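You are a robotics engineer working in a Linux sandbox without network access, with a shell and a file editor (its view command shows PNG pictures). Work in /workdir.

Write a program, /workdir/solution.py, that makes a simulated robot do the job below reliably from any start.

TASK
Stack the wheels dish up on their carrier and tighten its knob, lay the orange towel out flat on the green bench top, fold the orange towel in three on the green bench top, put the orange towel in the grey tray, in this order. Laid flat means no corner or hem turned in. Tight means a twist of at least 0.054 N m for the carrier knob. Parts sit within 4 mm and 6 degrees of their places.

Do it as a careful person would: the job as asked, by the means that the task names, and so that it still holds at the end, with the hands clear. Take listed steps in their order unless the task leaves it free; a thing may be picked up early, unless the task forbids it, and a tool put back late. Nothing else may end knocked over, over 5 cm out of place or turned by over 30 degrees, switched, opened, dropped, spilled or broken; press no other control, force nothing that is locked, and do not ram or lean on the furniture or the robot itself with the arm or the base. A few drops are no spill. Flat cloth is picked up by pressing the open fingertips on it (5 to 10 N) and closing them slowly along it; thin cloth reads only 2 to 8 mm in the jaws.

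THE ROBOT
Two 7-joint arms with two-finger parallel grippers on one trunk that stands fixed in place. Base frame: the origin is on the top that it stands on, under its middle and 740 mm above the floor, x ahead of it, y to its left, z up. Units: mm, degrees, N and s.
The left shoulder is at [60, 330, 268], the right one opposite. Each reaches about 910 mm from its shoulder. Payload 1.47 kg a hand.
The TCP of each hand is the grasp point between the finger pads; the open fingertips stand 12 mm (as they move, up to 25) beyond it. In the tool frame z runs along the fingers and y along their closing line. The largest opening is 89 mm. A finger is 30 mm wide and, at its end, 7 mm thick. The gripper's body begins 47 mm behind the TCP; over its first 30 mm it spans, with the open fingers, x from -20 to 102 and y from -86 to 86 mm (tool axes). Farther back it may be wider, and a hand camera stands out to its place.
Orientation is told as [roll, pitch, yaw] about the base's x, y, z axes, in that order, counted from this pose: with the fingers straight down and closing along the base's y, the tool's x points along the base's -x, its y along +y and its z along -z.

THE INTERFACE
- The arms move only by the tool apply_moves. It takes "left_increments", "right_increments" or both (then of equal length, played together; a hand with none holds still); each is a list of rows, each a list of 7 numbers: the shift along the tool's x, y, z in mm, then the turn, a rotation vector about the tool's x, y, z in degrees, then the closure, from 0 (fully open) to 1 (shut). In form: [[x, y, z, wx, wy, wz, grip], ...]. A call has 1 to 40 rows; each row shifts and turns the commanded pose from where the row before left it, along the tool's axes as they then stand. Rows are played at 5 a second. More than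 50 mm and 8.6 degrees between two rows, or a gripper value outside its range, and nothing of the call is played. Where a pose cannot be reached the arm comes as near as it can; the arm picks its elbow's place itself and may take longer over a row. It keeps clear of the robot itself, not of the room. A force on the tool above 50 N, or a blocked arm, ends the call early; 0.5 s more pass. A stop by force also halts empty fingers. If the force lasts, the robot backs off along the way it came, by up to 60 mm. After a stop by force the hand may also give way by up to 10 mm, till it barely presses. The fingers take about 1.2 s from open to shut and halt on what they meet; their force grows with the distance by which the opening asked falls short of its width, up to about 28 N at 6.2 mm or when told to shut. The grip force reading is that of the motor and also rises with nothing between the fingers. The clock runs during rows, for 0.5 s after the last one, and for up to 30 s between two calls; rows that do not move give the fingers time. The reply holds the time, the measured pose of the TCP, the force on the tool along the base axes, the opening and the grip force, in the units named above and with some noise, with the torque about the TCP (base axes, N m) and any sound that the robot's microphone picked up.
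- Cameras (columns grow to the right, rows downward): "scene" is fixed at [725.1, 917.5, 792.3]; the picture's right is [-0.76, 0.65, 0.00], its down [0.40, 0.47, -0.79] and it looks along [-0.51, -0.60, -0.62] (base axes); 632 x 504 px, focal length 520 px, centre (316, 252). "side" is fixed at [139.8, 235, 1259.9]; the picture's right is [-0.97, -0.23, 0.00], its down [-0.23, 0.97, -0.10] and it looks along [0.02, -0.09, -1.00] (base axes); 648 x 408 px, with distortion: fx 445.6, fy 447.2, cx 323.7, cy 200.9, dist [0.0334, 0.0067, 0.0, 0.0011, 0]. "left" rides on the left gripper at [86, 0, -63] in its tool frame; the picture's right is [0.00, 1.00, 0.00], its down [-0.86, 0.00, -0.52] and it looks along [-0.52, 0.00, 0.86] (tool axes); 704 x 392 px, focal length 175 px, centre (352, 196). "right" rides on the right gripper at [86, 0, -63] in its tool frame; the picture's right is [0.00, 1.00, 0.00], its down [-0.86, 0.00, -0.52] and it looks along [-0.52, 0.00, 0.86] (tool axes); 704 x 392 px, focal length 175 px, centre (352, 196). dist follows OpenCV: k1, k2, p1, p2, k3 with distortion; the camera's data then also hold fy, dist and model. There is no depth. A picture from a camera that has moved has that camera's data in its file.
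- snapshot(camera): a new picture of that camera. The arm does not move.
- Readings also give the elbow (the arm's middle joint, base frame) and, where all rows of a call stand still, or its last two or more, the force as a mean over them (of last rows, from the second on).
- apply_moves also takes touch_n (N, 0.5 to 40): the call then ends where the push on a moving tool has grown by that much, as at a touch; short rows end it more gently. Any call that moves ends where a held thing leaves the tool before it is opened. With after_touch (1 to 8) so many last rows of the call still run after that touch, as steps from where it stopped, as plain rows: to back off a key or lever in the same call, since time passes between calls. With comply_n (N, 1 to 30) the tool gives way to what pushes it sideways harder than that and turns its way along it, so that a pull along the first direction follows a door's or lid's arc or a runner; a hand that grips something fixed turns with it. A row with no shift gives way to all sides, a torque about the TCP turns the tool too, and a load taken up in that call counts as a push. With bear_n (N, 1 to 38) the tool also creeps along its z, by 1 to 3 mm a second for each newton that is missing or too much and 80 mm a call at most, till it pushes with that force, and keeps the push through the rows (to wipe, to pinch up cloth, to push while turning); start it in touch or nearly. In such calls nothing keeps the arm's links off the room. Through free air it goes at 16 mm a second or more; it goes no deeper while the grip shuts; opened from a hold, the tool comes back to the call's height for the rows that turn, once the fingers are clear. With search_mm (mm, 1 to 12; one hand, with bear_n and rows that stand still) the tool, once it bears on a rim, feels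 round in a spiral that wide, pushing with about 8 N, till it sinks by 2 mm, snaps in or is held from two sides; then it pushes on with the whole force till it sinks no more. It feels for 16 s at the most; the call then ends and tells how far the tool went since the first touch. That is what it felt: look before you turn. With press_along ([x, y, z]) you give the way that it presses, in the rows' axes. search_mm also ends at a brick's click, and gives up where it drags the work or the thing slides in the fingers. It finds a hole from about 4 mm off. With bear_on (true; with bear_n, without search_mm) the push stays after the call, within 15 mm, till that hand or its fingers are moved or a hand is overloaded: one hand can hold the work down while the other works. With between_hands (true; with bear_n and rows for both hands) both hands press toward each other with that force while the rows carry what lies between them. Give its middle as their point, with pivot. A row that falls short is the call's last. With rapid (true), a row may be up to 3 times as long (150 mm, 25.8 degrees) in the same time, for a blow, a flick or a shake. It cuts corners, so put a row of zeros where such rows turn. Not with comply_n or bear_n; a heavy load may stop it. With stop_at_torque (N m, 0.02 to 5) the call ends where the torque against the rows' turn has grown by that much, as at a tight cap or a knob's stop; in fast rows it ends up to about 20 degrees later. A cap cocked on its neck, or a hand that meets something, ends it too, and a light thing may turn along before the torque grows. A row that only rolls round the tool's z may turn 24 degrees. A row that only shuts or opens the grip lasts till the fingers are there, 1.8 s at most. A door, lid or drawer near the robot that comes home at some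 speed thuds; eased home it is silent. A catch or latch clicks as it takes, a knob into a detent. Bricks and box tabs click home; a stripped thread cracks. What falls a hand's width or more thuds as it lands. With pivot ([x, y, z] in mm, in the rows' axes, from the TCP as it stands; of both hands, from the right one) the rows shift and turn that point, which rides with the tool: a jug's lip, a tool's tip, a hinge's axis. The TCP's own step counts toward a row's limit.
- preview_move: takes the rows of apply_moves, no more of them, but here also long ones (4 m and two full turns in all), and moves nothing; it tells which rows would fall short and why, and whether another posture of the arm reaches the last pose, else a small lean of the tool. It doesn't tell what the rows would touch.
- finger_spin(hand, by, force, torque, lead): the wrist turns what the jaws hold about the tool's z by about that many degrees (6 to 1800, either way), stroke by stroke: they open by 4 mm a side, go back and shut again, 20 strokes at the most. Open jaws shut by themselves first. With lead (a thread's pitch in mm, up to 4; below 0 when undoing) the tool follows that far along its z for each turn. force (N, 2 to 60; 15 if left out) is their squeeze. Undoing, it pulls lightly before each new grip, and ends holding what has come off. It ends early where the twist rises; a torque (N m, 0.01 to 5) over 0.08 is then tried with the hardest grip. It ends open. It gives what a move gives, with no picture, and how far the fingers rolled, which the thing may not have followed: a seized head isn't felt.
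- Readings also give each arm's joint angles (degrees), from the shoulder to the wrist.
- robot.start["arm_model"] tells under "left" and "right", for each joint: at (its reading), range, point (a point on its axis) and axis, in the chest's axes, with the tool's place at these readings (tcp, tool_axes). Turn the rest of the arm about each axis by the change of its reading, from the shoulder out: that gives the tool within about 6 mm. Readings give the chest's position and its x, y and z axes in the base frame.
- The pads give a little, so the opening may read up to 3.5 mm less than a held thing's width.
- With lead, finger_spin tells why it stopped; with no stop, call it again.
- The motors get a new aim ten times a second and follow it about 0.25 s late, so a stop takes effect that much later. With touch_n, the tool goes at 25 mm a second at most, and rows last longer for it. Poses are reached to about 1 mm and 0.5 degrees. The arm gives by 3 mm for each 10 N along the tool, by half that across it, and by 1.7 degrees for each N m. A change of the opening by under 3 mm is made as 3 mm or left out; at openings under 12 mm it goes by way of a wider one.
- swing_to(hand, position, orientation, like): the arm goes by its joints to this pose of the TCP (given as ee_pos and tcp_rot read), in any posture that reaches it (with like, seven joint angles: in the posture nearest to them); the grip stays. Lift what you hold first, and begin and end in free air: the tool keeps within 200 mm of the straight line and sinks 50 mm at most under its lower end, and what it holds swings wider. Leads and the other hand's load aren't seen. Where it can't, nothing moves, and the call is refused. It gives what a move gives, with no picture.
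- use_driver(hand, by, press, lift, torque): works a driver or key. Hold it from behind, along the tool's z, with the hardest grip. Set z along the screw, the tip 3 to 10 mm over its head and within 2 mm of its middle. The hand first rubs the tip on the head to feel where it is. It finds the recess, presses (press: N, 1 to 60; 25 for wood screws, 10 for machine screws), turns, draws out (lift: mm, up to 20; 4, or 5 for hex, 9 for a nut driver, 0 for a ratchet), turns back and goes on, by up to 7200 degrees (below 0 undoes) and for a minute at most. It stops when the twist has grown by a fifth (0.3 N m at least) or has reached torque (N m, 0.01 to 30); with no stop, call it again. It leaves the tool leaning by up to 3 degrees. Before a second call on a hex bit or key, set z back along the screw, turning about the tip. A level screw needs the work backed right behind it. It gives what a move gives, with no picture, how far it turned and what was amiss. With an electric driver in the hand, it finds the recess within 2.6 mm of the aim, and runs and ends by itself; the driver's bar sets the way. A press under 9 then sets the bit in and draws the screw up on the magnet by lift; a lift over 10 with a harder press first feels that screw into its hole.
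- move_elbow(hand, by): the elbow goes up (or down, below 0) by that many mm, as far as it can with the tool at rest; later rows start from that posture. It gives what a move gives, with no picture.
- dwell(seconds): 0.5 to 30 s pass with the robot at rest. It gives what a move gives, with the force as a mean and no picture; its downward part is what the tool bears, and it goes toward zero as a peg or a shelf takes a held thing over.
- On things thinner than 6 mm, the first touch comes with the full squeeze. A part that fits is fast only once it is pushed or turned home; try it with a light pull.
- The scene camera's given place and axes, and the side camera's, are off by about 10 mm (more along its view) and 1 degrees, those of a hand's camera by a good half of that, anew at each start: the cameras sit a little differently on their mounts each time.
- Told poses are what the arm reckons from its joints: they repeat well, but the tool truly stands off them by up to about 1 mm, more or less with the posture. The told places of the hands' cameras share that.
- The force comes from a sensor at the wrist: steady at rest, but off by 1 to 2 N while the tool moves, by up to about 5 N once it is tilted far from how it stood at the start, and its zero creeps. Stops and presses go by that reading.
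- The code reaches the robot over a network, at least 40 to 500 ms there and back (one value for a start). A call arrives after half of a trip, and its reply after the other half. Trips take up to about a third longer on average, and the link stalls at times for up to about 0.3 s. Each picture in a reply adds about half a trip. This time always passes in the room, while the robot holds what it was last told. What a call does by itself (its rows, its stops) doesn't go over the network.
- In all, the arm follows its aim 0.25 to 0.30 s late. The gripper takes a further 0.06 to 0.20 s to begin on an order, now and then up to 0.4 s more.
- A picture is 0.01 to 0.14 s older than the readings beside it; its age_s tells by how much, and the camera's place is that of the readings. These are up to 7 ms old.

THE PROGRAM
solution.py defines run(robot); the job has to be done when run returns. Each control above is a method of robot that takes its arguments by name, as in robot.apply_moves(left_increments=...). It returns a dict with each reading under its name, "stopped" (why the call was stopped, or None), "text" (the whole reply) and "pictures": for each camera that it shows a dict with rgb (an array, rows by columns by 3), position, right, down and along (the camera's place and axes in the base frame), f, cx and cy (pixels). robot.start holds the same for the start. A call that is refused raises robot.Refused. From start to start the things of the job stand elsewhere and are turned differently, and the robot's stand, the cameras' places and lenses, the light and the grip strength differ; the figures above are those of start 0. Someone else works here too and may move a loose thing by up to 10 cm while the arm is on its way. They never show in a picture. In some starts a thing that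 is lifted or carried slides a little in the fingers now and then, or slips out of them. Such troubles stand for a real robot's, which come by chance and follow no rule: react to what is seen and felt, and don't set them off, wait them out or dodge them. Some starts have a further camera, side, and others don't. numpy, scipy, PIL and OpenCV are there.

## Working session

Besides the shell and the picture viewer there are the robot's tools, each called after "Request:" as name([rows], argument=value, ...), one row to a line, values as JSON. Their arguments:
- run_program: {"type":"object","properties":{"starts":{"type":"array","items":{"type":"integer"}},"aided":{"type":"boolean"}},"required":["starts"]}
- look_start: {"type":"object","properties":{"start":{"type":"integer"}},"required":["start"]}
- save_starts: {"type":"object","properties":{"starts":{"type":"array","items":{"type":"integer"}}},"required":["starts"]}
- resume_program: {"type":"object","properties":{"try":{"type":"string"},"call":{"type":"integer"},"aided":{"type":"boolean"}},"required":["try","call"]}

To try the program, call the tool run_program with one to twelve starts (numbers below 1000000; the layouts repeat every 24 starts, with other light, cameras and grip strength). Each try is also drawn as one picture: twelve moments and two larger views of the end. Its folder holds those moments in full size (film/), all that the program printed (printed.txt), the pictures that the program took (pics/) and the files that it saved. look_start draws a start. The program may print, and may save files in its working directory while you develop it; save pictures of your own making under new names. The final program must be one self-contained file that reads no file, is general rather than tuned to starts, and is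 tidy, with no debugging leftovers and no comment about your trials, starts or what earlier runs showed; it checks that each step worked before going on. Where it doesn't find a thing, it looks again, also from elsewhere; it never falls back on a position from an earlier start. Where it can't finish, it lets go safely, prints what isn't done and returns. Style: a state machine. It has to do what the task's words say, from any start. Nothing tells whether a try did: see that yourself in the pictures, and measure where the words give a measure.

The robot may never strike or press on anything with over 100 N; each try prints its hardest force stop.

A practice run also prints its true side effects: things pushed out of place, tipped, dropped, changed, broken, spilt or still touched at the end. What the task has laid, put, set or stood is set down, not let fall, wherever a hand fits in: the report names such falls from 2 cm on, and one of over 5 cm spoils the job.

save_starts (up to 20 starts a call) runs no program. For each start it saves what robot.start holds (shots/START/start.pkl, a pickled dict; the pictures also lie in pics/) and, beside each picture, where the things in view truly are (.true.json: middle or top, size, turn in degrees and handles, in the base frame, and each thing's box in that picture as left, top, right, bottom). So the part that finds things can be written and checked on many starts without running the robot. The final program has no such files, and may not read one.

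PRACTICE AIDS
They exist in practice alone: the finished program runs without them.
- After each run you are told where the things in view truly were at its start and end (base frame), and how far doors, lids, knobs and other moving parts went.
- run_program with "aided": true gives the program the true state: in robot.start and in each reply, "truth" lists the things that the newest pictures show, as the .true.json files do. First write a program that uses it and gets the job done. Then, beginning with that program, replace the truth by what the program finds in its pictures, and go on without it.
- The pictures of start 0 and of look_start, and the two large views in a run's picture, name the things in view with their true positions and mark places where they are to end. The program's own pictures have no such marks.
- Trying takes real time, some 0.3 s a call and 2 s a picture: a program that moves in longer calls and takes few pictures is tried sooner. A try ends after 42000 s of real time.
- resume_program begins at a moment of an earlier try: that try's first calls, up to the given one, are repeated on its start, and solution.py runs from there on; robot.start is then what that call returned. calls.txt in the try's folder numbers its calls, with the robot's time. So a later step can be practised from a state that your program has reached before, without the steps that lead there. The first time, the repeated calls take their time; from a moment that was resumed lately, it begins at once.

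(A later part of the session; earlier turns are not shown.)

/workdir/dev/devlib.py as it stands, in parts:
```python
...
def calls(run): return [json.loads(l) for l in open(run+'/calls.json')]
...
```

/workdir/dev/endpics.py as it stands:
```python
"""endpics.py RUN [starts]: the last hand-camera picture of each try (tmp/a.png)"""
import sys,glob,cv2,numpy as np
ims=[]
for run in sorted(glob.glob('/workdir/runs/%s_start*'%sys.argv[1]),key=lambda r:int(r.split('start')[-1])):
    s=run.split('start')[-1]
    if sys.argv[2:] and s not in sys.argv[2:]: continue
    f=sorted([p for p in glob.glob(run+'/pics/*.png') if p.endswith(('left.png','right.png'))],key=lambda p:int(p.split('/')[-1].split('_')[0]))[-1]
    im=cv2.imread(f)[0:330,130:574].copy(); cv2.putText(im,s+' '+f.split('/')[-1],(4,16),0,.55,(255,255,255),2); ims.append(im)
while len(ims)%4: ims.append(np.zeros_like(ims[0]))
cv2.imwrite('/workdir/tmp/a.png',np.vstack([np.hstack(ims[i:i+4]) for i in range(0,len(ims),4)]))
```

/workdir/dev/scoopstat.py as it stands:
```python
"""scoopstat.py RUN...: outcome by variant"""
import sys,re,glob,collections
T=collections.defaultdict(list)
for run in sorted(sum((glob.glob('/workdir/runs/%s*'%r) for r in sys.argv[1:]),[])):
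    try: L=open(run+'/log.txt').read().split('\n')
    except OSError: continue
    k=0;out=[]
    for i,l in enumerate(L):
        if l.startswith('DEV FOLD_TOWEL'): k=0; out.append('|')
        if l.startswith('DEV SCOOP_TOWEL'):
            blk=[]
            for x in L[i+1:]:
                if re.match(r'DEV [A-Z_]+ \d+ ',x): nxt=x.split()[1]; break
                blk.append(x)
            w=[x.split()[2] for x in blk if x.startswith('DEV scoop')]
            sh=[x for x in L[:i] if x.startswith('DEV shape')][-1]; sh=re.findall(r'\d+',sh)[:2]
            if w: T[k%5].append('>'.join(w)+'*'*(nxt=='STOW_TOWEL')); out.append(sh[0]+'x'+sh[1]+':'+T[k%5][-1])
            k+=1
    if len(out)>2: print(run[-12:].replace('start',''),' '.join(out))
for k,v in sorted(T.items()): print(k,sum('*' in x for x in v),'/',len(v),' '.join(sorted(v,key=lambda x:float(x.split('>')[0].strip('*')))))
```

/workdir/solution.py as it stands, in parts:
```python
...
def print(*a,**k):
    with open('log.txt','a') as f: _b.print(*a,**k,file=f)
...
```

Request:
run_program(starts=[66,67,68,69,70,71,72,73,74,75,76,77], aided=false)

```text
start 66: the program ran to its end; ended at 1407 s after 673 calls; force stops 0; side effects: none; picture: runs/063_start66/film.png
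truly, at the start (base frame, mm): wheel carrier middle [250.0, 306.0, 64.0], turned 151.0 degrees; dish wheel middle [448.0, 383.0, 13.0], turned 97.0 degrees; dish wheel middle [445.0, 555.0, 13.0], turned 169.0 degrees; dish wheel middle [417.0, 466.0, 13.0], turned -106.0 degrees; dish wheel middle [151.0, 604.0, 13.0], turned -32.0 degrees; carrier knob middle [154.0, 419.0, 9.0], turned -125.0 degrees; orange towel middle [357.0, 130.0, 13.0], its own corners [[251.0, 24.0, 1.0], [254.0, 136.0, 1.0], [518.0, 213.0, 1.0], [425.0, 101.0, 26.0]], 42% lying open; green bench top top [180.0, 180.0, 0.0], turned 90.0 degrees; grey tray top [265.0, -128.0, 4.0], turned 94.0 degrees; grey tray middle [265.0, -128.0, 13.0], turned 94.0 degrees
truly, at the end (base frame, mm): wheel carrier middle [251.0, 306.0, 64.0], turned 146.0 degrees; dish wheel middle [251.0, 307.0, 53.0], turned 91.0 degrees; dish wheel middle [251.0, 306.0, 79.0], turned 164.0 degrees; dish wheel middle [251.0, 307.0, 27.0], turned 168.0 degrees; dish wheel middle [251.0, 307.0, 105.0], turned -37.0 degrees; carrier knob middle [251.0, 306.0, 126.0], turned 82.0 degrees; orange towel middle [249.0, -139.0, 9.0], its own corners [[384.0, -181.0, 5.0], [135.0, -201.0, 5.0], [128.0, -97.0, 6.0], [352.0, -58.0, 5.0]], 34% lying open; green bench top top [180.0, 180.0, 0.0], turned 90.0 degrees; grey tray top [265.0, -128.0, 4.0], turned 94.0 degrees

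start 67: the program ran to its end; ended at 937 s after 471 calls; force stops 0; side effects: none; picture: runs/063_start67/film.png
truly, at the start (base frame, mm): wheel carrier middle [271.0, 59.0, 64.0], turned 132.0 degrees; dish wheel middle [511.0, 117.0, 13.0], turned 156.0 degrees; dish wheel middle [313.0, 324.0, 13.0], turned 135.0 degrees; dish wheel middle [115.0, 223.0, 13.0], turned 29.0 degrees; dish wheel middle [400.0, 27.0, 13.0], turned 126.0 degrees; carrier knob middle [215.0, 162.0, 9.0], turned -162.0 degrees; orange towel middle [361.0, -149.0, 16.0], its own corners [[301.0, -225.0, 1.0], [275.0, -125.0, 1.0], [490.0, -141.0, 2.0], [407.0, -275.0, 1.0]], 40% lying open; green bench top top [180.0, -120.0, 0.0], turned 90.0 degrees; grey tray top [245.0, -521.0, 4.0], turned 95.0 degrees; grey tray middle [245.0, -521.0, 13.0], turned 95.0 degrees
truly, at the end (base frame, mm): wheel carrier middle [272.0, 60.0, 64.0], turned 118.0 degrees; dish wheel middle [273.0, 60.0, 53.0], turned 142.0 degrees; dish wheel middle [273.0, 59.0, 79.0], turned 138.0 degrees; dish wheel middle [273.0, 60.0, 105.0], turned 15.0 degrees; dish wheel middle [273.0, 60.0, 27.0], turned 111.0 degrees; carrier knob middle [272.0, 60.0, 126.0], turned 167.0 degrees; orange towel middle [241.0, -519.0, 8.0], its own corners [[107.0, -473.0, 5.0], [355.0, -447.0, 5.0], [368.0, -548.0, 5.0], [126.0, -587.0, 5.0]], 36% lying open; green bench top top [180.0, -120.0, 0.0], turned 90.0 degrees; grey tray top [245.0, -521.0, 4.0], turned 95.0 degrees; grey tray middle [245.0, -521.0, 13.0], turned 95.0 degrees

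start 68: the program ran to its end; ended at 944 s after 400 calls; force stops 0; side effects: none; picture: runs/063_start68/film.png
truly, at the start (base frame, mm): wheel carrier middle [283.0, -87.0, 64.0], turned -120.0 degrees; dish wheel middle [422.0, 129.0, 13.0], turned -97.0 degrees; dish wheel middle [448.0, 43.0, 13.0], turned 88.0 degrees; dish wheel middle [146.0, 140.0, 13.0], turned -23.0 degrees; dish wheel middle [323.0, 104.0, 13.0], turned 103.0 degrees; carrier knob middle [101.0, 20.0, 9.0], turned -136.0 degrees; orange towel middle [378.0, -252.0, 13.0], its own corners [[321.0, -336.0, 1.0], [268.0, -236.0, 1.0], [533.0, -182.0, 1.0], [502.0, -351.0, 1.0]], 42% lying open; green bench top top [180.0, -220.0, 0.0], turned 90.0 degrees; grey tray top [197.0, -594.0, 4.0], turned 100.0 degrees; grey tray middle [197.0, -594.0, 13.0], turned 100.0 degrees
truly, at the end (base frame, mm): wheel carrier middle [283.0, -88.0, 64.0], turned -131.0 degrees; dish wheel middle [283.0, -88.0, 53.0], turned -107.0 degrees; dish wheel middle [283.0, -88.0, 79.0], turned 30.0 degrees; dish wheel middle [283.0, -88.0, 105.0], turned -33.0 degrees; dish wheel middle [283.0, -88.0, 27.0], turned 92.0 degrees; carrier knob middle [283.0, -88.0, 126.0], turned 3.0 degrees; orange towel middle [192.0, -588.0, 9.0], its own corners [[53.0, -582.0, 5.0], [299.0, -516.0, 5.0], [318.0, -622.0, 19.0], [80.0, -657.0, 16.0]], 35% lying open; green bench top top [180.0, -220.0, 0.0], turned 90.0 degrees; grey tray top [197.0, -594.0, 4.0], turned 100.0 degrees; grey tray middle [197.0, -594.0, 13.0], turned 100.0 degrees

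start 69: the program ran to its end; ended at 506 s after 234 calls; force stops 0; side effects: none; picture: runs/063_start69/film.png
truly, at the start (base frame, mm): wheel carrier middle [412.0, -75.0, 64.0], turned 165.0 degrees; dish wheel middle [479.0, 43.0, 13.0], turned 90.0 degrees; dish wheel middle [447.0, 214.0, 13.0], turned -72.0 degrees; dish wheel middle [291.0, 55.0, 13.0], turned -85.0 degrees; dish wheel middle [111.0, -83.0, 13.0], turned 75.0 degrees; carrier knob middle [320.0, -21.0, 9.0], turned 97.0 degrees; orange towel middle [303.0, -241.0, 17.0], its own corners [[263.0, -342.0, 1.0], [238.0, -252.0, 1.0], [449.0, -151.0, 1.0], [405.0, -342.0, 1.0]], 40% lying open; green bench top top [180.0, -220.0, 0.0], turned 90.0 degrees; grey tray top [243.0, -595.0, 4.0], turned 84.0 degrees; grey tray middle [243.0, -595.0, 13.0], turned 84.0 degrees
truly, at the end (base frame, mm): wheel carrier middle [412.0, -74.0, 64.0], turned 143.0 degrees; dish wheel middle [412.0, -74.0, 27.0], turned 39.0 degrees; dish wheel middle [413.0, -75.0, 79.0], turned -95.0 degrees; dish wheel middle [412.0, -74.0, 53.0], turned -103.0 degrees; dish wheel middle [412.0, -75.0, 105.0], turned 52.0 degrees; carrier knob middle [412.0, -74.0, 126.0], turned 168.0 degrees; orange towel middle [256.0, -594.0, 8.0], its own corners [[370.0, -674.0, 5.0], [121.0, -640.0, 5.0], [136.0, -532.0, 5.0], [384.0, -533.0, 5.0]], 38% lying open; green bench top top [180.0, -220.0, 0.0], turned 90.0 degrees; grey tray top [243.0, -595.0, 4.0], turned 84.0 degrees; grey tray middle [243.0, -595.0, 13.0], turned 84.0 degrees

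start 70: the program ran to its end; ended at 1472 s after 686 calls; force stops 0; side effects: none; picture: runs/063_start70/film.png
truly, at the start (base frame, mm): wheel carrier middle [185.0, -87.0, 64.0], turned -65.0 degrees; dish wheel middle [480.0, -83.0, 13.0], turned -130.0 degrees; dish wheel middle [423.0, 107.0, 13.0], turned -108.0 degrees; dish wheel middle [408.0, 199.0, 13.0], turned -29.0 degrees; dish wheel middle [255.0, 61.0, 13.0], turned -36.0 degrees; carrier knob middle [235.0, 157.0, 9.0], turned -33.0 degrees; orange towel middle [288.0, -288.0, 18.0], its own corners [[284.0, -375.0, 1.0], [210.0, -294.0, 1.0], [425.0, -272.0, 1.0], [296.0, -369.0, 1.0]], 32% lying open; green bench top top [180.0, -220.0, 0.0], turned 90.0 degrees; grey tray top [209.0, -617.0, 4.0], turned 114.0 degrees; grey tray middle [209.0, -617.0, 13.0], turned 114.0 degrees
truly, at the end (base frame, mm): wheel carrier middle [184.0, -87.0, 64.0], turned -68.0 degrees; dish wheel middle [184.0, -87.0, 53.0], turned -133.0 degrees; dish wheel middle [184.0, -86.0, 79.0], turned -120.0 degrees; dish wheel middle [184.0, -86.0, 105.0], turned -32.0 degrees; dish wheel middle [183.0, -86.0, 27.0], turned -10.0 degrees; carrier knob middle [184.0, -87.0, 126.0], turned -109.0 degrees; orange towel middle [314.0, -273.0, 2.0], its own corners [[112.0, -198.0, 1.0], [179.0, -442.0, 6.0], [516.0, -345.0, 1.0], [444.0, -107.0, 7.0]], 99% lying open; green bench top top [180.0, -220.0, 0.0], turned 90.0 degrees; grey tray top [209.0, -617.0, 4.0], turned 114.0 degrees; grey tray middle [209.0, -617.0, 13.0], turned 114.0 degrees

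start 71: the program ran to its end; ended at 574 s after 305 calls; force stops 0; side effects: none; picture: runs/063_start71/film.png
truly, at the start (base frame, mm): wheel carrier middle [118.0, 176.0, 64.0], turned 93.0 degrees; dish wheel middle [257.0, -140.0, 13.0], turned 48.0 degrees; dish wheel middle [383.0, 76.0, 13.0], turned -136.0 degrees; dish wheel middle [282.0, 43.0, 13.0], turned 57.0 degrees; dish wheel middle [14.0, -101.0, 13.0], turned 69.0 degrees; carrier knob middle [281.0, 154.0, 9.0], turned 21.0 degrees; orange towel middle [283.0, -354.0, 18.0], its own corners [[208.0, -446.0, 1.0], [181.0, -374.0, 1.0], [421.0, -229.0, 1.0], [399.0, -445.0, 1.0]], 41% lying open; green bench top top [130.0, -270.0, 0.0], turned 90.0 degrees; grey tray top [227.0, -609.0, 4.0], turned 109.0 degrees; grey tray middle [227.0, -609.0, 13.0], turned 109.0 degrees
truly, at the end (base frame, mm): wheel carrier middle [119.0, 175.0, 64.0], turned 92.0 degrees; dish wheel middle [119.0, 175.0, 79.0], turned 47.0 degrees; dish wheel middle [120.0, 175.0, 53.0], turned -137.0 degrees; dish wheel middle [120.0, 175.0, 27.0], turned 56.0 degrees; dish wheel middle [120.0, 175.0, 105.0], turned 93.0 degrees; carrier knob middle [119.0, 175.0, 126.0], turned 161.0 degrees; orange towel middle [229.0, -603.0, 7.0], its own corners [[86.0, -599.0, 7.0], [323.0, -505.0, 7.0], [368.0, -604.0, 5.0], [139.0, -704.0, 5.0]], 35% lying open; green bench top top [130.0, -270.0, 0.0], turned 90.0 degrees; grey tray top [227.0, -609.0, 4.0], turned 109.0 degrees; grey tray middle [227.0, -609.0, 13.0], turned 109.0 degrees

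start 72: the program ran to its end; ended at 678 s after 305 calls; force stops 0; side effects: none; picture: runs/063_start72/film.png
truly, at the start (base frame, mm): wheel carrier middle [357.0, 259.0, 64.0], turned -33.0 degrees; dish wheel middle [477.0, 326.0, 13.0], turned -72.0 degrees; dish wheel middle [444.0, 480.0, 13.0], turned -39.0 degrees; dish wheel middle [180.0, 527.0, 13.0], turned -99.0 degrees; dish wheel middle [217.0, 365.0, 13.0], turned -43.0 degrees; carrier knob middle [368.0, 480.0, 9.0], turned 125.0 degrees; orange towel middle [328.0, -2.0, 16.0], its own corners [[314.0, -66.0, 1.0], [235.0, -38.0, 1.0], [436.0, 109.0, 1.0], [444.0, -60.0, 22.0]], 34% lying open; green bench top top [180.0, 80.0, 0.0], turned 90.0 degrees; grey tray top [319.0, -248.0, 4.0], turned 117.0 degrees; grey tray middle [319.0, -248.0, 13.0], turned 117.0 degrees
truly, at the end (base frame, mm): wheel carrier middle [438.0, 233.0, 64.0], turned -48.0 degrees; dish wheel middle [438.0, 233.0, 27.0], turned -96.0 degrees; dish wheel middle [438.0, 233.0, 53.0], turned -56.0 degrees; dish wheel middle [438.0, 233.0, 105.0], turned -116.0 degrees; dish wheel middle [439.0, 233.0, 79.0], turned -60.0 degrees; carrier knob middle [438.0, 233.0, 126.0], turned -130.0 degrees; orange towel middle [316.0, -259.0, 9.0], its own corners [[456.0, -242.0, 5.0], [240.0, -355.0, 6.0], [182.0, -263.0, 6.0], [412.0, -173.0, 24.0]], 34% lying open; green bench top top [180.0, 80.0, 0.0], turned 90.0 degrees; grey tray top [319.0, -248.0, 4.0], turned 117.0 degrees

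start 73: the program ran to its end; ended at 687 s after 318 calls; force stops 0; side effects: none; picture: runs/063_start73/film.png
truly, at the start (base frame, mm): wheel carrier middle [231.0, -99.0, 64.0], turned -47.0 degrees; dish wheel middle [333.0, 155.0, 13.0], turned 85.0 degrees; dish wheel middle [434.0, 123.0, 13.0], turned -82.0 degrees; dish wheel middle [215.0, 229.0, 13.0], turned -97.0 degrees; dish wheel middle [295.0, 25.0, 13.0], turned 66.0 degrees; carrier knob middle [103.0, 29.0, 9.0], turned -46.0 degrees; orange towel middle [263.0, -284.0, 16.0], its own corners [[250.0, -377.0, 1.0], [194.0, -308.0, 1.0], [409.0, -216.0, 1.0], [299.0, -373.0, 1.0]], 32% lying open; green bench top top [180.0, -220.0, 0.0], turned 90.0 degrees; grey tray top [206.0, -526.0, 4.0], turned 98.0 degrees; grey tray middle [206.0, -526.0, 13.0], turned 98.0 degrees
truly, at the end (base frame, mm): wheel carrier middle [231.0, -99.0, 64.0], turned -57.0 degrees; dish wheel middle [231.0, -98.0, 53.0], turned 75.0 degrees; dish wheel middle [231.0, -99.0, 79.0], turned -92.0 degrees; dish wheel middle [231.0, -99.0, 105.0], turned -107.0 degrees; dish wheel middle [232.0, -99.0, 27.0], turned 56.0 degrees; carrier knob middle [231.0, -99.0, 126.0], turned 47.0 degrees; orange towel middle [218.0, -511.0, 10.0], its own corners [[100.0, -462.0, 26.0], [326.0, -451.0, 7.0], [317.0, -536.0, 5.0], [83.0, -540.0, 5.0]], 34% lying open; green bench top top [180.0, -220.0, 0.0], turned 90.0 degrees; grey tray top [216.0, -527.0, 4.0], turned 98.0 degrees; grey tray middle [216.0, -527.0, 13.0], turned 98.0 degrees

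start 74: the program ran to its end; ended at 937 s after 496 calls; force stops 0; side effects: none; picture: runs/063_start74/film.png
truly, at the start (base frame, mm): wheel carrier middle [387.0, -47.0, 64.0], turned 82.0 degrees; dish wheel middle [108.0, -89.0, 13.0], turned -41.0 degrees; dish wheel middle [446.0, 171.0, 13.0], turned -5.0 degrees; dish wheel middle [131.0, 227.0, 13.0], turned -3.0 degrees; dish wheel middle [239.0, 14.0, 13.0], turned -43.0 degrees; carrier knob middle [147.0, 54.0, 9.0], turned 6.0 degrees; orange towel middle [294.0, -280.0, 18.0], its own corners [[283.0, -377.0, 1.0], [204.0, -323.0, 1.0], [411.0, -152.0, 1.0], [433.0, -330.0, 1.0]], 37% lying open; green bench top top [180.0, -220.0, 0.0], turned 90.0 degrees; grey tray top [219.0, -614.0, 4.0], turned 71.0 degrees; grey tray middle [219.0, -614.0, 13.0], turned 71.0 degrees
truly, at the end (base frame, mm): wheel carrier middle [387.0, -46.0, 64.0], turned 63.0 degrees; dish wheel middle [388.0, -46.0, 79.0], turned -37.0 degrees; dish wheel middle [387.0, -46.0, 53.0], turned -31.0 degrees; dish wheel middle [387.0, -46.0, 105.0], turned -21.0 degrees; dish wheel middle [387.0, -46.0, 27.0], turned -95.0 degrees; carrier knob middle [387.0, -46.0, 126.0], turned -142.0 degrees; orange towel middle [239.0, -620.0, 10.0], its own corners [[355.0, -629.0, 28.0], [126.0, -546.0, 19.0], [111.0, -637.0, 5.0], [351.0, -677.0, 11.0]], 34% lying open; green bench top top [180.0, -220.0, 0.0], turned 90.0 degrees; grey tray top [219.0, -614.0, 4.0], turned 71.0 degrees; grey tray middle [219.0, -614.0, 13.0], turned 71.0 degrees

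start 75: the program ran to its end; ended at 1186 s after 556 calls; force stops 0; side effects: none; picture: runs/063_start75/film.png
truly, at the start (base frame, mm): wheel carrier middle [136.0, 75.0, 64.0], turned 125.0 degrees; dish wheel middle [290.0, -54.0, 13.0], turned -165.0 degrees; dish wheel middle [440.0, 162.0, 13.0], turned 128.0 degrees; dish wheel middle [336.0, 91.0, 13.0], turned -127.0 degrees; dish wheel middle [218.0, 235.0, 13.0], turned -35.0 degrees; carrier knob middle [103.0, -84.0, 9.0], turned 60.0 degrees; orange towel middle [332.0, -292.0, 14.0], its own corners [[269.0, -350.0, 1.0], [234.0, -283.0, 1.0], [490.0, -277.0, 3.0], [382.0, -424.0, 1.0]], 42% lying open; green bench top top [180.0, -220.0, 0.0], turned 90.0 degrees; grey tray top [286.0, -557.0, 4.0], turned 69.0 degrees; grey tray middle [286.0, -557.0, 13.0], turned 69.0 degrees
truly, at the end (base frame, mm): wheel carrier middle [137.0, 76.0, 64.0], turned 64.0 degrees; dish wheel middle [137.0, 76.0, 79.0], turned 150.0 degrees; dish wheel middle [137.0, 76.0, 105.0], turned 68.0 degrees; dish wheel middle [138.0, 76.0, 53.0], turned 173.0 degrees; dish wheel middle [137.0, 75.0, 27.0], turned -81.0 degrees; carrier knob middle [137.0, 76.0, 126.0], turned 159.0 degrees; orange towel middle [288.0, -547.0, 9.0], its own corners [[177.0, -473.0, 20.0], [416.0, -531.0, 11.0], [421.0, -600.0, 5.0], [167.0, -576.0, 5.0]], 34% lying open; green bench top top [180.0, -220.0, 0.0], turned 90.0 degrees; grey tray top [286.0, -557.0, 4.0], turned 69.0 degrees; grey tray middle [286.0, -557.0, 13.0], turned 69.0 degrees

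start 76: the program ran to its end; ended at 1164 s after 510 calls; force stops 0; side effects: none; picture: runs/063_start76/film.png
truly, at the start (base frame, mm): wheel carrier middle [255.0, -54.0, 64.0], turned 163.0 degrees; dish wheel middle [375.0, -88.0, 13.0], turned 176.0 degrees; dish wheel middle [414.0, 238.0, 13.0], turned 67.0 degrees; dish wheel middle [114.0, -20.0, 13.0], turned 115.0 degrees; dish wheel middle [382.0, 45.0, 13.0], turned 124.0 degrees; carrier knob middle [497.0, 39.0, 9.0], turned 114.0 degrees; orange towel middle [309.0, -283.0, 18.0], its own corners [[263.0, -345.0, 1.0], [210.0, -261.0, 1.0], [409.0, -270.0, 1.0], [319.0, -315.0, 6.0]], 30% lying open; green bench top top [180.0, -220.0, 0.0], turned 90.0 degrees; grey tray top [194.0, -545.0, 4.0], turned 95.0 degrees; grey tray middle [194.0, -545.0, 13.0], turned 95.0 degrees
truly, at the end (base frame, mm): wheel carrier middle [254.0, -54.0, 64.0], turned 136.0 degrees; dish wheel middle [254.0, -55.0, 27.0], turned 149.0 degrees; dish wheel middle [254.0, -54.0, 79.0], turned 40.0 degrees; dish wheel middle [255.0, -55.0, 105.0], turned 87.0 degrees; dish wheel middle [254.0, -54.0, 53.0], turned 97.0 degrees; carrier knob middle [254.0, -54.0, 126.0], turned -73.0 degrees; orange towel middle [187.0, -540.0, 9.0], its own corners [[57.0, -503.0, 17.0], [301.0, -487.0, 5.0], [305.0, -590.0, 8.0], [56.0, -593.0, 5.0]], 34% lying open; green bench top top [180.0, -220.0, 0.0], turned 90.0 degrees; grey tray top [194.0, -545.0, 4.0], turned 95.0 degrees; grey tray middle [194.0, -545.0, 13.0], turned 95.0 degrees

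start 77: the program ran to its end; ended at 625 s after 295 calls; force stops 0; side effects: none; picture: runs/063_start77/film.png
truly, at the start (base frame, mm): wheel carrier middle [421.0, 409.0, 64.0], turned -72.0 degrees; dish wheel middle [337.0, 256.0, 13.0], turned 129.0 degrees; dish wheel middle [221.0, 279.0, 13.0], turned 64.0 degrees; dish wheel middle [182.0, 510.0, 13.0], turned 72.0 degrees; dish wheel middle [312.0, 375.0, 13.0], turned -167.0 degrees; carrier knob middle [88.0, 449.0, 9.0], turned -161.0 degrees; orange towel middle [314.0, 24.0, 16.0], its own corners [[259.0, -72.0, 1.0], [225.0, 41.0, 1.0], [433.0, 25.0, 2.0], [372.0, -93.0, 12.0]], 36% lying open; green bench top top [180.0, 80.0, 0.0], turned 90.0 degrees; grey tray top [326.0, -213.0, 4.0], turned 78.0 degrees; grey tray middle [326.0, -213.0, 13.0], turned 78.0 degrees
truly, at the end (base frame, mm): wheel carrier middle [423.0, 408.0, 64.0], turned -85.0 degrees; dish wheel middle [423.0, 408.0, 53.0], turned 116.0 degrees; dish wheel middle [423.0, 408.0, 105.0], turned 51.0 degrees; dish wheel middle [423.0, 408.0, 79.0], turned 59.0 degrees; dish wheel middle [423.0, 408.0, 27.0], turned -180.0 degrees; carrier knob middle [423.0, 408.0, 126.0], turned 69.0 degrees; orange towel middle [329.0, -217.0, 8.0], its own corners [[448.0, -292.0, 7.0], [195.0, -249.0, 14.0], [215.0, -149.0, 6.0], [461.0, -174.0, 5.0]], 33% lying open; green bench top top [180.0, 80.0, 0.0], turned 90.0 degrees; grey tray top [326.0, -212.0, 4.0], turned 78.0 degrees
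```

```bash
cd /workdir && python3 dev/endpics.py 063 && for s in 66 67 68 69 70 71 72 73 74 75 76 77; do echo "== $s: $(grep -v '^DEV' runs/063_start$s/log.txt | cut -c1-110 | sort | uniq -c | tr -s ' ' | tr '\n' ';' | cut -c1-520)"; done; python3 dev/scoopstat.py 063 | cut -c1-420
```

```text
== 66:  1 CHECK_CARRIER: the knob is not in view; 1 The job is done.;
== 67:  1 BRING_OVER_ROD: stopped in row 11 (left hand): the held thing left the tool; the commanded pose is now the mea; 1 BRING_OVER_ROD: stopped in row 7 (right hand): the held thing left the tool; the commanded pose is now the mea; 1 PICK_PART: the knob is not where it was; 1 The job is done.;
== 68:  1 BRING_OVER_ROD: stopped in row 9 (left hand): the held thing left the tool; the commanded pose is now the meas; 1 The job is done.;
== 69:  1 The job is done.;
== 70:  1 BRING_OVER_ROD: stopped in row 7 (left hand): the held thing left the tool; the commanded pose is now the meas; 1 CHECK_TOWEL: there is no clear way for the arm; 15 FREE_HANDS: it found no way there; nothing moved; 2 LAY_TOWEL: an arm fell short; 1 LIFT_TOWEL: an arm fell short; 1 Not done: lay the towel out flat, fold the towel in three, put the towel in the tray; 1 PICK_PART: the knob is not where it was; 1 SMOOTH_TOWEL: it found no way there; nothing moved; 1 SURVEY: an arm fell short; 1 SURVEY: there is no c
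== 71:  1 The job is done.;
== 72:  1 The job is done.;
== 73:  1 The job is done.;
== 74:  1 The job is done.;
== 75:  1 LIFT_TOWEL: an arm fell short; 1 The job is done.;
== 76:  1 CHECK_TOWEL: there is no clear way for the arm; 1 LIFT_TOWEL: there is no clear way for the arm; 1 The job is done.;
== 77:  1 The job is done.;
/063_66 | 258x116:5.7 254x117:12.0 253x117:5.2 242x116:8.1>8.1*
/063_72 | 274x124:6.4>5.2 261x124:7.6>7.2*
/063_73 | 264x122:6.1>4.8 264x123:10.1 263x124:5.2 256x127:6.3>5.2 260x122:6.1>5.7*
/063_74 | 262x118:4.9 258x120:6.6>6.3* | 264x124:8.0>4.5 258x120:10.1 256x118:7.7>6.6 250x122:8.0>7.7*
/063_75 | 261x118:6.7>5.2 262x116:14.4 260x117:10.0 261x121:5.9>5.9*
0 6 / 12 4.9 5.7 5.9>5.7* 6.1>4.8 6.4>5.2 6.5>6.5* 6.7>5.2 6.7>6.3* 7.1>7.1* 7.5>7.2* 8.0>4.5 8.1>8.1*
1 2 / 6 6.6>6.3* 7.6>7.2* 10.1 10.1 12.0 14.4
2 0 / 4 5.2 5.2 7.7>6.6 10.0
3 3 / 4 5.9>5.9* 6.3>5.2 8.0>7.7* 8.1>8.1*
4 1 / 1 6.1>5.7*
```

View /workdir/tmp/a.png

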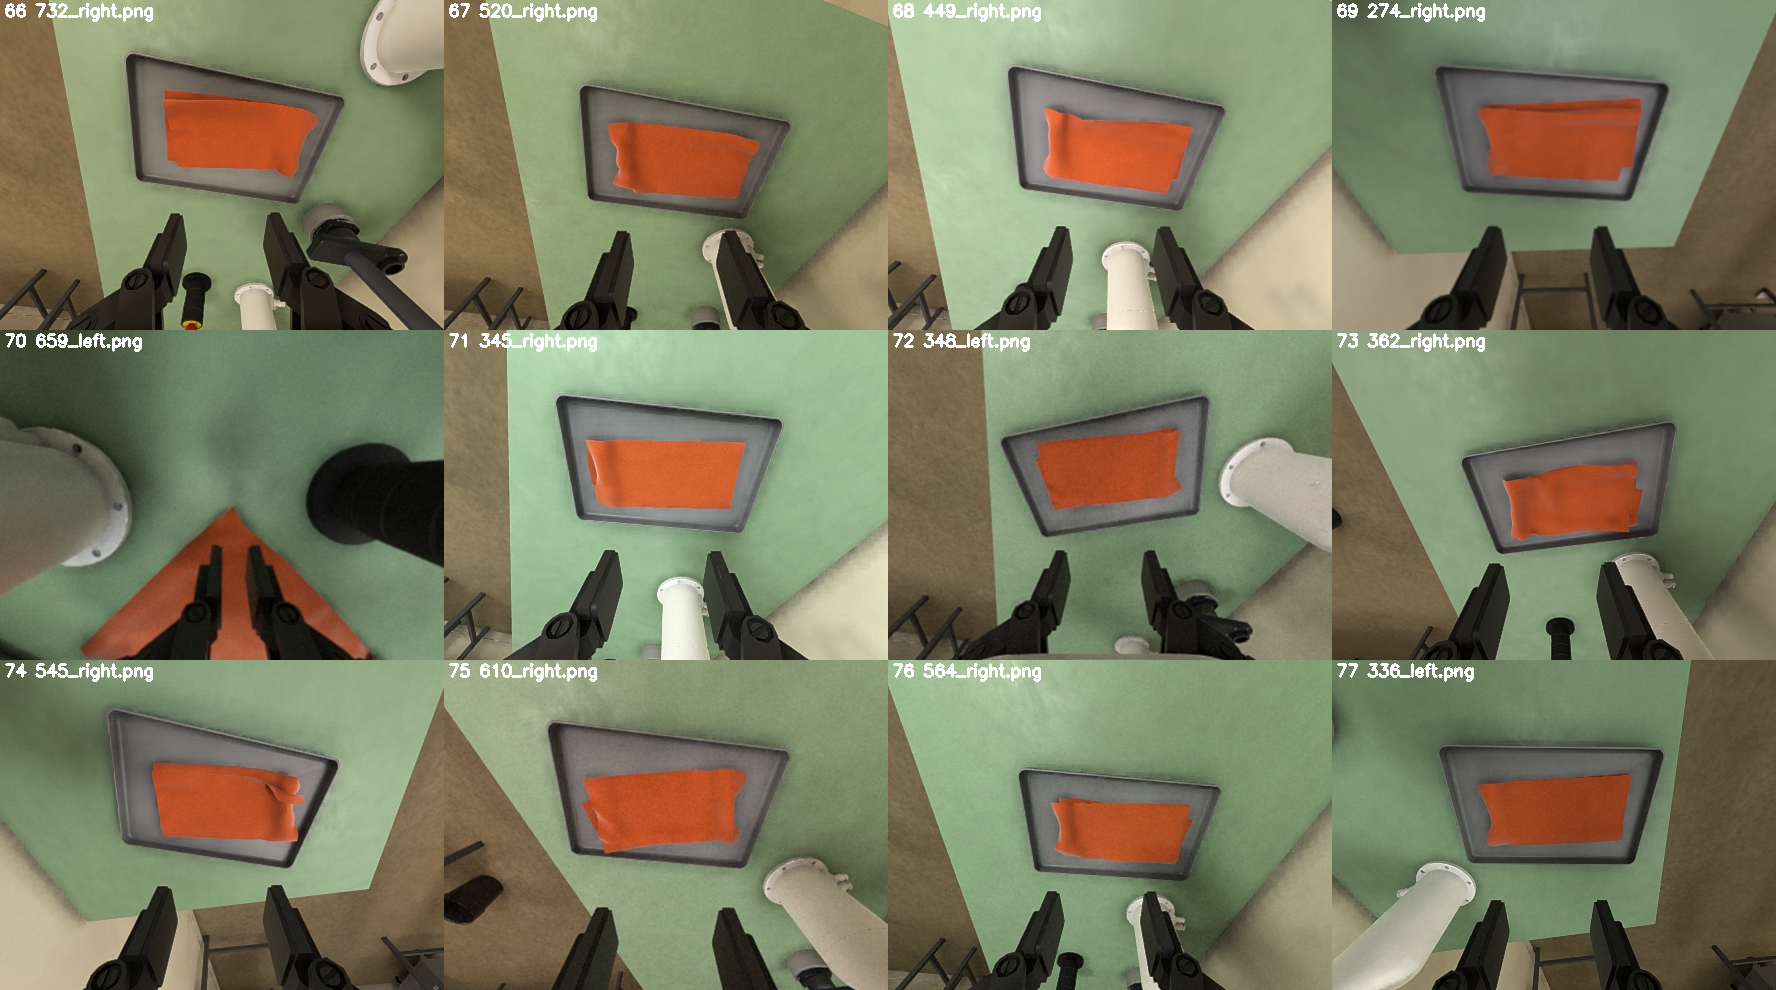

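```bash
cd /workdir && python3 dev/tale.py 063 70 | cut -c1-3000
```

```text
70 {BRING_OVER_ROD: stopped in row 7 (left hand): the held thing left the } {PICK_PART: the knob is not where it was} @418.2 30 |#253 s158 61 |#291 s204 62 |#303 s218 57 |#316 one s0 41 |#330 s189 75 |#342 s138 {CHECK_TOWEL: there is no clear way for the arm} {SURVEY: there is no clear way for the arm} {SURVEY: an arm fell short} 76 |#375 one s0 27 |#396 s264 54 |#416 s220 92 (23) d30 96 (8) d10 |#450 s229 {LAY_TOWEL: an arm fell short} REGAIN s229 94 (17) d20 95 (13) |#506 {LIFT_TOWEL: an arm fell short} REGAIN s210 {LAY_TOWEL: an arm fell short} REGAIN s208 91 (36) d10 |#531 s283 93 (12) |#548 s211 92 (12) d25 96 (6) d10 |#582 miss 91 (30) d25 {SMOOTH_TOWEL: it found no way there; nothing moved} {FREE_HANDS: it found no way there; nothing moved} {FREE_HANDS: it found no way there; nothing moved} {FREE_HANDS: it found no way there; nothing moved} {FREE_HANDS: it found no way there; nothing moved} {FREE_HANDS: it found no way there; nothing moved} {FREE_HANDS: it found no way there; nothing moved} {FREE_HANDS: it found no way there; nothing moved} {FREE_HANDS: it found no way there; nothing moved} {FREE_HANDS: it found no way there; nothing moved} {FREE_HANDS: it found no way there; nothing moved} {FREE_HANDS: it found no way there; nothing moved} {FREE_HANDS: it found no way there; nothing moved} {FREE_HANDS: it found no way there; nothing moved} {FREE_HANDS: it found no way there; nothing moved} {FREE_HANDS: it found no way there; nothing moved} {The arms are not parked: it found no way there; nothing moved} {Not done: lay the towel out flat, fold the towel in three, put the tow}
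```

```bash
cd /workdir && sed -n 420,500p solution.py && grep -n "DEV SMOOTH" runs/063_start70/log.txt | tail -1 && tail -50 runs/063_start70/log.txt | head -22 | cut -c1-200 && python3 - <<'EOF'
import sys; sys.path.insert(0,'dev')
from devlib import *
C=calls('runs/063_start70')
for c in [c for c in C if c['n']>=588][:26]:
    r=c['r']
    if 'left_ee_pos' in r: print(c['n'],c['name'],{k:(len(v) if 'incr' in k else v) for k,v in c['kw'].items()},np.round(r['left_ee_pos']),np.round(r['left_joint angles']),np.round(r['left_elbow']),'| R',np.round(r['right_ee_pos']),np.round(r['right_joint angles']),np.round(r['right_elbow']),(r['stopped'] or '')[:40])
EOF
```

```text
                    return reply["stopped"]
                if any(length(self.aim[hand][:3] - track[end, :3]) > 35.0 for hand, track in tracks.items()):
                    return "an arm fell short"
            if end < min(first + 40, last):
                lifted.add((cramped, end))
                self.note(self.robot.move_elbow(hand=cramped, by=250))
            first = end
        return None

    @staticmethod
    def rows(track):
        axes = axes_of(track[:, :6])
        into_tool = np.swapaxes(axes[:-1], 1, 2)
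        shifts = (into_tool @ np.diff(track[:, :3], axis=0)[..., None])[..., 0]
        turns = Rotation.from_matrix(into_tool @ axes[1:]).as_rotvec(degrees=True)
        closures = np.clip(1.0 - track[1:, 6] / OPEN, 0.0, 1.0)
        return np.column_stack([shifts, turns, closures]).round(4).tolist()

    def move(self, hand, *poses, **how):
        return self.follow({hand: poses}, **how)

    def grip(self, hand, opening):
        return self.move(hand, self.aim[hand], opening=opening)

    def swing(self, hand, pose, like):
        """Go to the pose by the joints, in the posture nearest to these angles."""
        orientation = Rotation.from_matrix(axes_of(pose) * [-1, 1, -1]).as_euler("xyz", degrees=True)
        reply = self.robot.swing_to(hand=hand, position=pose[:3].tolist(), orientation=orientation.tolist(), like=like.tolist())
        self.take_over(reply, hand)

    def settle(self, hand, pose):
        """Go to a nearby pose in free air and work off what the arm lacks of it."""
        self.move(hand, pose, step=15.0)
        lack = pose - self.pose(hand)
        if length(lack[:2]) > 1.5 or length(lack[4:]) > 1.0:
            self.move(hand, self.aim[hand] + 0.7 * lack)

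    def route(self, hand, goal, blocks, opening, load, other, apart):
        """The first way with room to spare that stays `apart` from the other arm, else the roomiest: (margin, poses)."""
        best = (-math.inf, None)
        for path in routes(hand, self.aim[hand], goal):
            body = Body(hand, resampled(path, 3 * len(path) - 2), opening, load)
            room = body.room(blocks)
            margin = min(room.min() - min(room[0] - 2.0, room[-1] - 2.0, 12.0), body.gap_to(other).min() - apart)
            if margin > best[0]:
                best = (margin, path)
            if margin >= 0.0:
                break
        return best

    def stages(self, goals, blocks, opening, load):
        """The paths to the goals: both hands at once where they keep apart, else one after the other."""
        wide = {hand: max(self.width(hand), opening or 0.0) for hand in HANDS}
        now = {hand: self.body(hand) for hand in HANDS}
        then = {hand: Body(hand, goals[hand], wide[hand]) if hand in goals else now[hand] for hand in HANDS}
        apart = min(now["left"].gap_to(now["right"]), then["left"].gap_to(then["right"]), 45.0) - 4.0

        def way(hand, bodies):
            return self.route(hand, goals[hand], blocks, wide[hand], load, bodies[OTHER[hand]], apart)

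        late = {hand: way(hand, then) for hand in goals}
        count = max(len(path) for _, path in late.values())
        stages = [{hand: resampled(path, count) for hand, (_, path) in late.items()}]
        margin = min(margin for margin, _ in late.values())
        if len(goals) == 2:
            gaps = Body("left", stages[0]["left"], wide["left"]).gap_to(Body("right", stages[0]["right"], wide["right"]))
            if gaps.min() < apart or margin < 0.0:
                early = {hand: way(hand, now) for hand in HANDS}
                lead = max(HANDS, key=lambda hand: min(early[hand][0], late[OTHER[hand]][0]))
                margin = min(early[lead][0], late[OTHER[lead]][0])
                stages = [{lead: early[lead][1]}, {OTHER[lead]: late[OTHER[lead]][1]}]
        if margin < -12.0:
            raise NoWay("there is no clear way for the arm")
        return stages

    def travel(self, goals, blocks, opening=None, load=0.0):
        """Bring one hand or both through free air to their goals."""
        pace = dict(step=28.0, turn=8.4) if load else dict(rapid=True, step=70.0, turn=23.0)
        pace = dict(step=12.0, turn=4.0, touch_n=12.0) if self.was_hindered else pace
        for stage in self.stages(goals, blocks, opening, load) if goals else []:
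            self.was_hindered = True
322:DEV SMOOTH_TOWEL 594 1383.7 4 [182.61068145 -89.81505697]
DEV swung right 605
SMOOTH_TOWEL: it found no way there; nothing moved
DEV FREE_HANDS 606 1399.0 4 [182.61068145 -89.81505697]
DEV swung right 610
FREE_HANDS: it found no way there; nothing moved
DEV FREE_HANDS 611 1404.7 4 [182.61068145 -89.81505697]
DEV swung right 615
FREE_HANDS: it found no way there; nothing moved
DEV FREE_HANDS 616 1410.1 4 [182.61068145 -89.81505697]
DEV swung right 620
FREE_HANDS: it found no way there; nothing moved
DEV FREE_HANDS 621 1415.7 4 [182.61068145 -89.81505697]
DEV swung right 625
FREE_HANDS: it found no way there; nothing moved
DEV FREE_HANDS 626 1420.0 4 [182.61068145 -89.81505697]
DEV swung right 630
FREE_HANDS: it found no way there; nothing moved
DEV FREE_HANDS 631 1424.3 4 [182.61068145 -89.81505697]
DEV swung right 635
FREE_HANDS: it found no way there; nothing moved
DEV FREE_HANDS 636 1428.7 4 [182.61068145 -89.81505697]
DEV swung right 640
588 apply_moves {'left_increments': 5, 'right_increments': 5} [ 440. -115.   93.] [ 17.  37.  39.  98. -28.  55. 162.] [250. 237. 477.] | R [ 512. -332.   94.] [  2.   8.  -2. 131.   0.  40.  75.] [ 154. -329.  550.] 
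589 apply_moves {'left_increments': 16, 'right_increments': 16, 'rapid': True} [357. 640. 238.] [-73.  -9.  26. 124.   4.  64.  -4.] [ 82. 325. 565.] | R [ 351. -262.  244.] [  8. -36.   5. 146.   3.  69.  87.] [ -67. -342.  537.] 
591 apply_moves {'right_increments': 5, 'rapid': True} [358. 640. 238.] [-73.  -9.  26. 124.   4.  64.  -4.] [ 82. 324. 565.] | R [ 417. -217.  169.] [ 22. -14.  -4. 142.  -1.  52.  16.] [  43. -342.  565.] 
593 apply_moves {'right_increments': 6, 'rapid': True} [358. 640. 238.] [-73.  -9.  26. 124.   4.  64.  -4.] [ 82. 324. 565.] | R [ 344. -427.  170.] [ 14. -35. -31. 154. -21.  58. -58.] [ -62. -387.  533.] 
595 apply_moves {'left_increments': 12, 'right_increments': 12, 'rapid': True} [443. -14. 130.] [-13.  35.  61. 106. -24.  64. -76.] [254. 328. 493.] | R [ 262. -407.  109.] [ -8. -38. -20. 168.  -8.  57.   6.] [ -81. -329.  530.] 
596 move_elbow {'hand': 'left', 'by': 250} [442. -13. 131.] [  3.  25.  41. 108.  -9.  60. -87.] [216. 288. 518.] | R [ 262. -407.  109.] [ -8. -38. -20. 168.  -8.  57.   6.] [ -81. -330.  530.] 
597 apply_moves {'left_increments': 7, 'right_increments': 7, 'rapid': True} [ 168. -208.   85.] [  33.   46.   53.   96.  -26.   66. -116.] [231. 168. 450.] | R [ 229. -397.   84.] [-16. -38. -16. 173.  -2.  56.  32.] [ -77. -305.  531.] 
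599 apply_moves {'left_increments': 8, 'right_increments': 8} [ 170. -210.   29.] [  35.   51.   49.   96.  -29.   61. -115.] [240. 153. 426.] | R [ 229. -398.   30.] [-14. -22. -19. 175.   0.  39.  28.] [  -6. -331.  558.] 
600 apply_moves {'left_increments': 1, 'right_increments': 1} [ 170. -210.   29.] [  35.   51.   49.   96.  -29.   61. -115.] [240. 153. 426.] | R [ 229. -398.   30.] [-14. -22. -19. 175.   0.  39.  28.] [  -6. -331.  558.] 
601 apply_moves {'left_increments': 6, 'right_increments': 6, 'touch_n': 20.0} [ 146. -213.   29.] [  37.   51.   50.   97.  -29.   60. -113.] [233. 148. 427.] | R [ 207. -409.   30.] [-19. -26. -20. 178.  -5.  41.  26.] [ -25. -319.  553.] 
602 apply_moves {'left_increments': 3, 'right_increments': 3} [ 145. -212.   62.] [  36.   48.   52.   96.  -27.   63. -113.] [229. 157. 441.] | R [ 205. -408.   63.] [-20. -37. -20. 176.  -7.  53.  29.] [ -74. -299.  532.] 
603 move_elbow {'hand': 'right', 'by': 250} [ 145. -212.   62.] [  36.   48.   52.   96.  -27.   63. -113.] [229. 157. 441.] | R [ 205. -408.   63.] [-20. -37. -20. 176.  -7.  53.  29.] [ -73. -300.  533.] 
604 apply_moves {'left_increments': 1, 'right_increments': 1} [ 145. -212.   79.] [  35.   46.   53.   96.  -26.   65. -114.] [227. 161. 448.] | R [ 206. -408.   81.] [-21. -41. -18. 175.  -7.  59.  30.] [ -91. -291.  522.] 
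605 move_elbow {'hand': 'right', 'by': 250} [ 145. -212.   78.] [  35.   46.   53.   96.  -26.   65. -114.] [227. 161. 448.] | R [ 206. -408.   81.] [-21. -41. -18. 175.  -7.  58.  30.] [ -90. -292.  522.] 
607 dwell {'seconds': 1.0} [ 145. -212.   78.] [  35.   46.   53.   96.  -26.   65. -114.] [227. 161. 448.] | R [ 206. -408.   81.] [-21. -41. -18. 175.  -7.  58.  30.] [ -90. -292.  522.] 
608 apply_moves {'left_increments': 5} [ 144. -212.   96.] [  35.   45.   54.   96.  -25.   67. -114.] [224. 165. 454.] | R [ 206. -408.   81.] [-21. -41. -18. 175.  -7.  59.  30.] [ -90. -291.  522.] 
609 apply_moves {'right_increments': 1} [ 144. -212.   96.] [  35.   45.   54.   96.  -25.   67. -114.] [224. 165. 454.] | R [ 206. -408.   80.] [-21. -41. -18. 175.  -7.  58.  30.] [ -90. -291.  522.] 
610 move_elbow {'hand': 'right', 'by': 250} [ 144. -212.   96.] [  35.   45.   54.   96.  -25.   67. -114.] [224. 165. 454.] | R [ 206. -408.   80.] [-21. -41. -18. 175.  -7.  58.  30.] [ -90. -291.  522.] 
612 dwell {'seconds': 1.0} [ 144. -212.   96.] [  35.   45.   54.   96.  -25.   67. -114.] [224. 165. 454.] | R [ 206. -408.   80.] [-21. -41. -18. 175.  -7.  58.  30.] [ -90. -291.  522.] 
613 apply_moves {'left_increments': 5} [ 144. -212.   96.] [  35.   45.   54.   96.  -25.   67. -114.] [224. 165. 454.] | R [ 206. -408.   80.] [-21. -41. -18. 175.  -7.  58.  30.] [ -90. -291.  522.] 
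614 apply_moves {'right_increments': 1} [ 144. -212.   96.] [  35.   45.   54.   96.  -25.   67. -114.] [224. 165. 454.] | R [ 206. -408.   80.] [-21. -41. -18. 175.  -7.  58.  30.] [ -90. -291.  522.] 
615 move_elbow {'hand': 'right', 'by': 250} [ 144. -212.   96.] [  35.   45.   54.   96.  -25.   67. -114.] [224. 165. 454.] | R [ 206. -408.   80.] [-21. -41. -18. 175.  -7.  58.  30.] [ -90. -291.  522.] 
```

```bash
cd /workdir && python3 dev/seq.py 063_start70 280 999 200 a; grep -n "^DEV \(site\|side\|drag\|hem\|flat\|corners\|LIFT\|SMOOTH\)\|^[A-Z]" runs/063_start70/log.txt | grep -v "DEV \(outline\|carry\|pinch\|widths\|CHECK\|LAY\|FREE\|shake\|swung\)" | awk -F: '$1>150 && $1<325' | cut -d: -f2- | sed 's/^DEV //' | cut -c1-110 | head -90
```

```text
24
SURVEY 360 742.9 4 [184.14535036 -86.36495166]
SURVEY: an arm fell short
SURVEY 364 748.5 4 [184.14535036 -86.36495166]
LIFT_TOWEL 375 777.2 4 [182.61068145 -89.81505697]
corners 1 [(np.float64(2.5), -801), (np.float64(2.0), -734), (np.float64(1.1), -732), (np.float64(1.0), -734),
site [ 330. -285.   10.    0.]
side same -170 plain 1
make way right 13
unwind right -80
LIFT_TOWEL 396 836.1 4 [182.61068145 -89.81505697]
corners 0 [(np.float64(1.5), -12), (np.float64(1.4), -26), (np.float64(1.4), -44), (np.float64(1.4), -17), (np
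site [ 385. -290.    0.  264.]
side same 0 plain 57
LIFT_TOWEL 416 898.7 4 [182.61068145 -89.81505697]
corners 0 [(np.float64(2.2), -4), (np.float64(2.1), -4), (np.float64(2.0), -4), (np.float64(0.3), -4), (np.flo
site [ 330. -285.   10.  220.]
side same 190 edge 16
hem 378 [-13.  -7.  -3. -54.]
hem 558 [ -6.  -2.   5. -19.]
flat [319. 343.] 22.8
SMOOTH_TOWEL 439 973.0 4 [182.61068145 -89.81505697]
drag 378 30.0 -3
hem 379 [-15.  -7.  -4. -23.]
hem 559 [-11.  -3.   0. -37.]
flat [334. 350.] 7.6
SMOOTH_TOWEL 450 991.2 4 [182.61068145 -89.81505697]
drag 559 10.0 -25
LIFT_TOWEL 450 991.2 4 [182.61068145 -89.81505697]
corners 0 [(np.float64(3.8), -4), (np.float64(1.9), -25), (np.float64(1.1), -13), (np.float64(1.0), -19), (np.
site [ 330. -285.   10.  229.]
side same 10 plain 3
LAY_TOWEL: an arm fell short
REGAIN_TOWEL 467 1033.5 4 [182.61068145 -89.81505697]
site [ 345. -275.   70.  229.]
side same -110 plain 7
hem 62 [-15.  -7.  -1.  13.]
hem 242 [ -8.  -7.   3. -68.]
flat [342. 325.] 17.3
SMOOTH_TOWEL 493 1084.8 4 [182.61068145 -89.81505697]
drag 242 20.0 -21
hem 243 [ -5.   7.   2. -73.]
hem 423 [-14.  -7.  -1.   9.]
flat [329. 347.] 12.7
LIFT_TOWEL 506 1112.9 4 [182.61068145 -89.81505697]
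corners 1 [(np.float64(3.7), -24), (np.float64(3.1), -24), (np.float64(2.0), -24), (np.float64(1.2), -16), (np
LIFT_TOWEL: an arm fell short
REGAIN_TOWEL 512 1135.9 4 [182.61068145 -89.81505697]
site [ 330. -285.   10.  210.]
side same 190 edge 86
LAY_TOWEL: an arm fell short
REGAIN_TOWEL 518 1162.4 4 [182.61068145 -89.81505697]
site [ 320. -260.   30.  208.]
side same 210 plain -17
hem 382 [-14.  -7.  -2. -17.]
hem 562 [  5.  -7.  14. -42.]
flat [333. 306.] 36.0
SMOOTH_TOWEL 531 1209.5 4 [182.61068145 -89.81505697]
drag 562 10.0 -19
LIFT_TOWEL 531 1209.5 4 [182.61068145 -89.81505697]
corners 2 [(np.float64(3.9), -4), (np.float64(2.3), -13), (np.float64(1.2), -30), (np.float64(1.1), -26), (np.
site [ 385. -290.    0.  283.]
side same 0 plain 58
hem 94 [ -6.  -2.  -1. -33.]
hem 274 [  6.  -1.  10. -31.]
flat [340. 330.] 12.2
LIFT_TOWEL 548 1266.3 4 [182.61068145 -89.81505697]
corners 3 [(np.float64(3.4), -6), (np.float64(2.9), -3), (np.float64(1.2), -119), (np.float64(1.1), -119), (np
site [ 330. -285.   10.  211.]
side same 190 edge 156
hem 376 [-13.  -7.  -0. -46.]
hem 556 [ -9.  -2.  -5. -17.]
flat [330. 344.] 11.6
SMOOTH_TOWEL 571 1334.9 4 [182.61068145 -89.81505697]
drag 376 25.0 -3
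hem 377 [-12.  -7.  -0. -21.]
hem 557 [-10.  -3.  -3. -34.]
flat [336. 356.] 5.7
SMOOTH_TOWEL 582 1355.8 4 [182.61068145 -89.81505697]
drag 557 10.0 -25
LIFT_TOWEL 582 1355.8 4 [182.61068145 -89.81505697]
corners 4 [(np.float64(3.8), -3), (np.float64(1.9), -19), (np.float64(1.0), -20), (np.float64(0.7), -16), (np.
hem 377 [ -5.  -7.  -0. -17.]
hem 557 [-11.  -4.  -3. -50.]
flat [312. 345.] 30.2
SMOOTH_TOWEL 594 1383.7 4 [182.61068145 -89.81505697]
drag 557 25.0 -24
```

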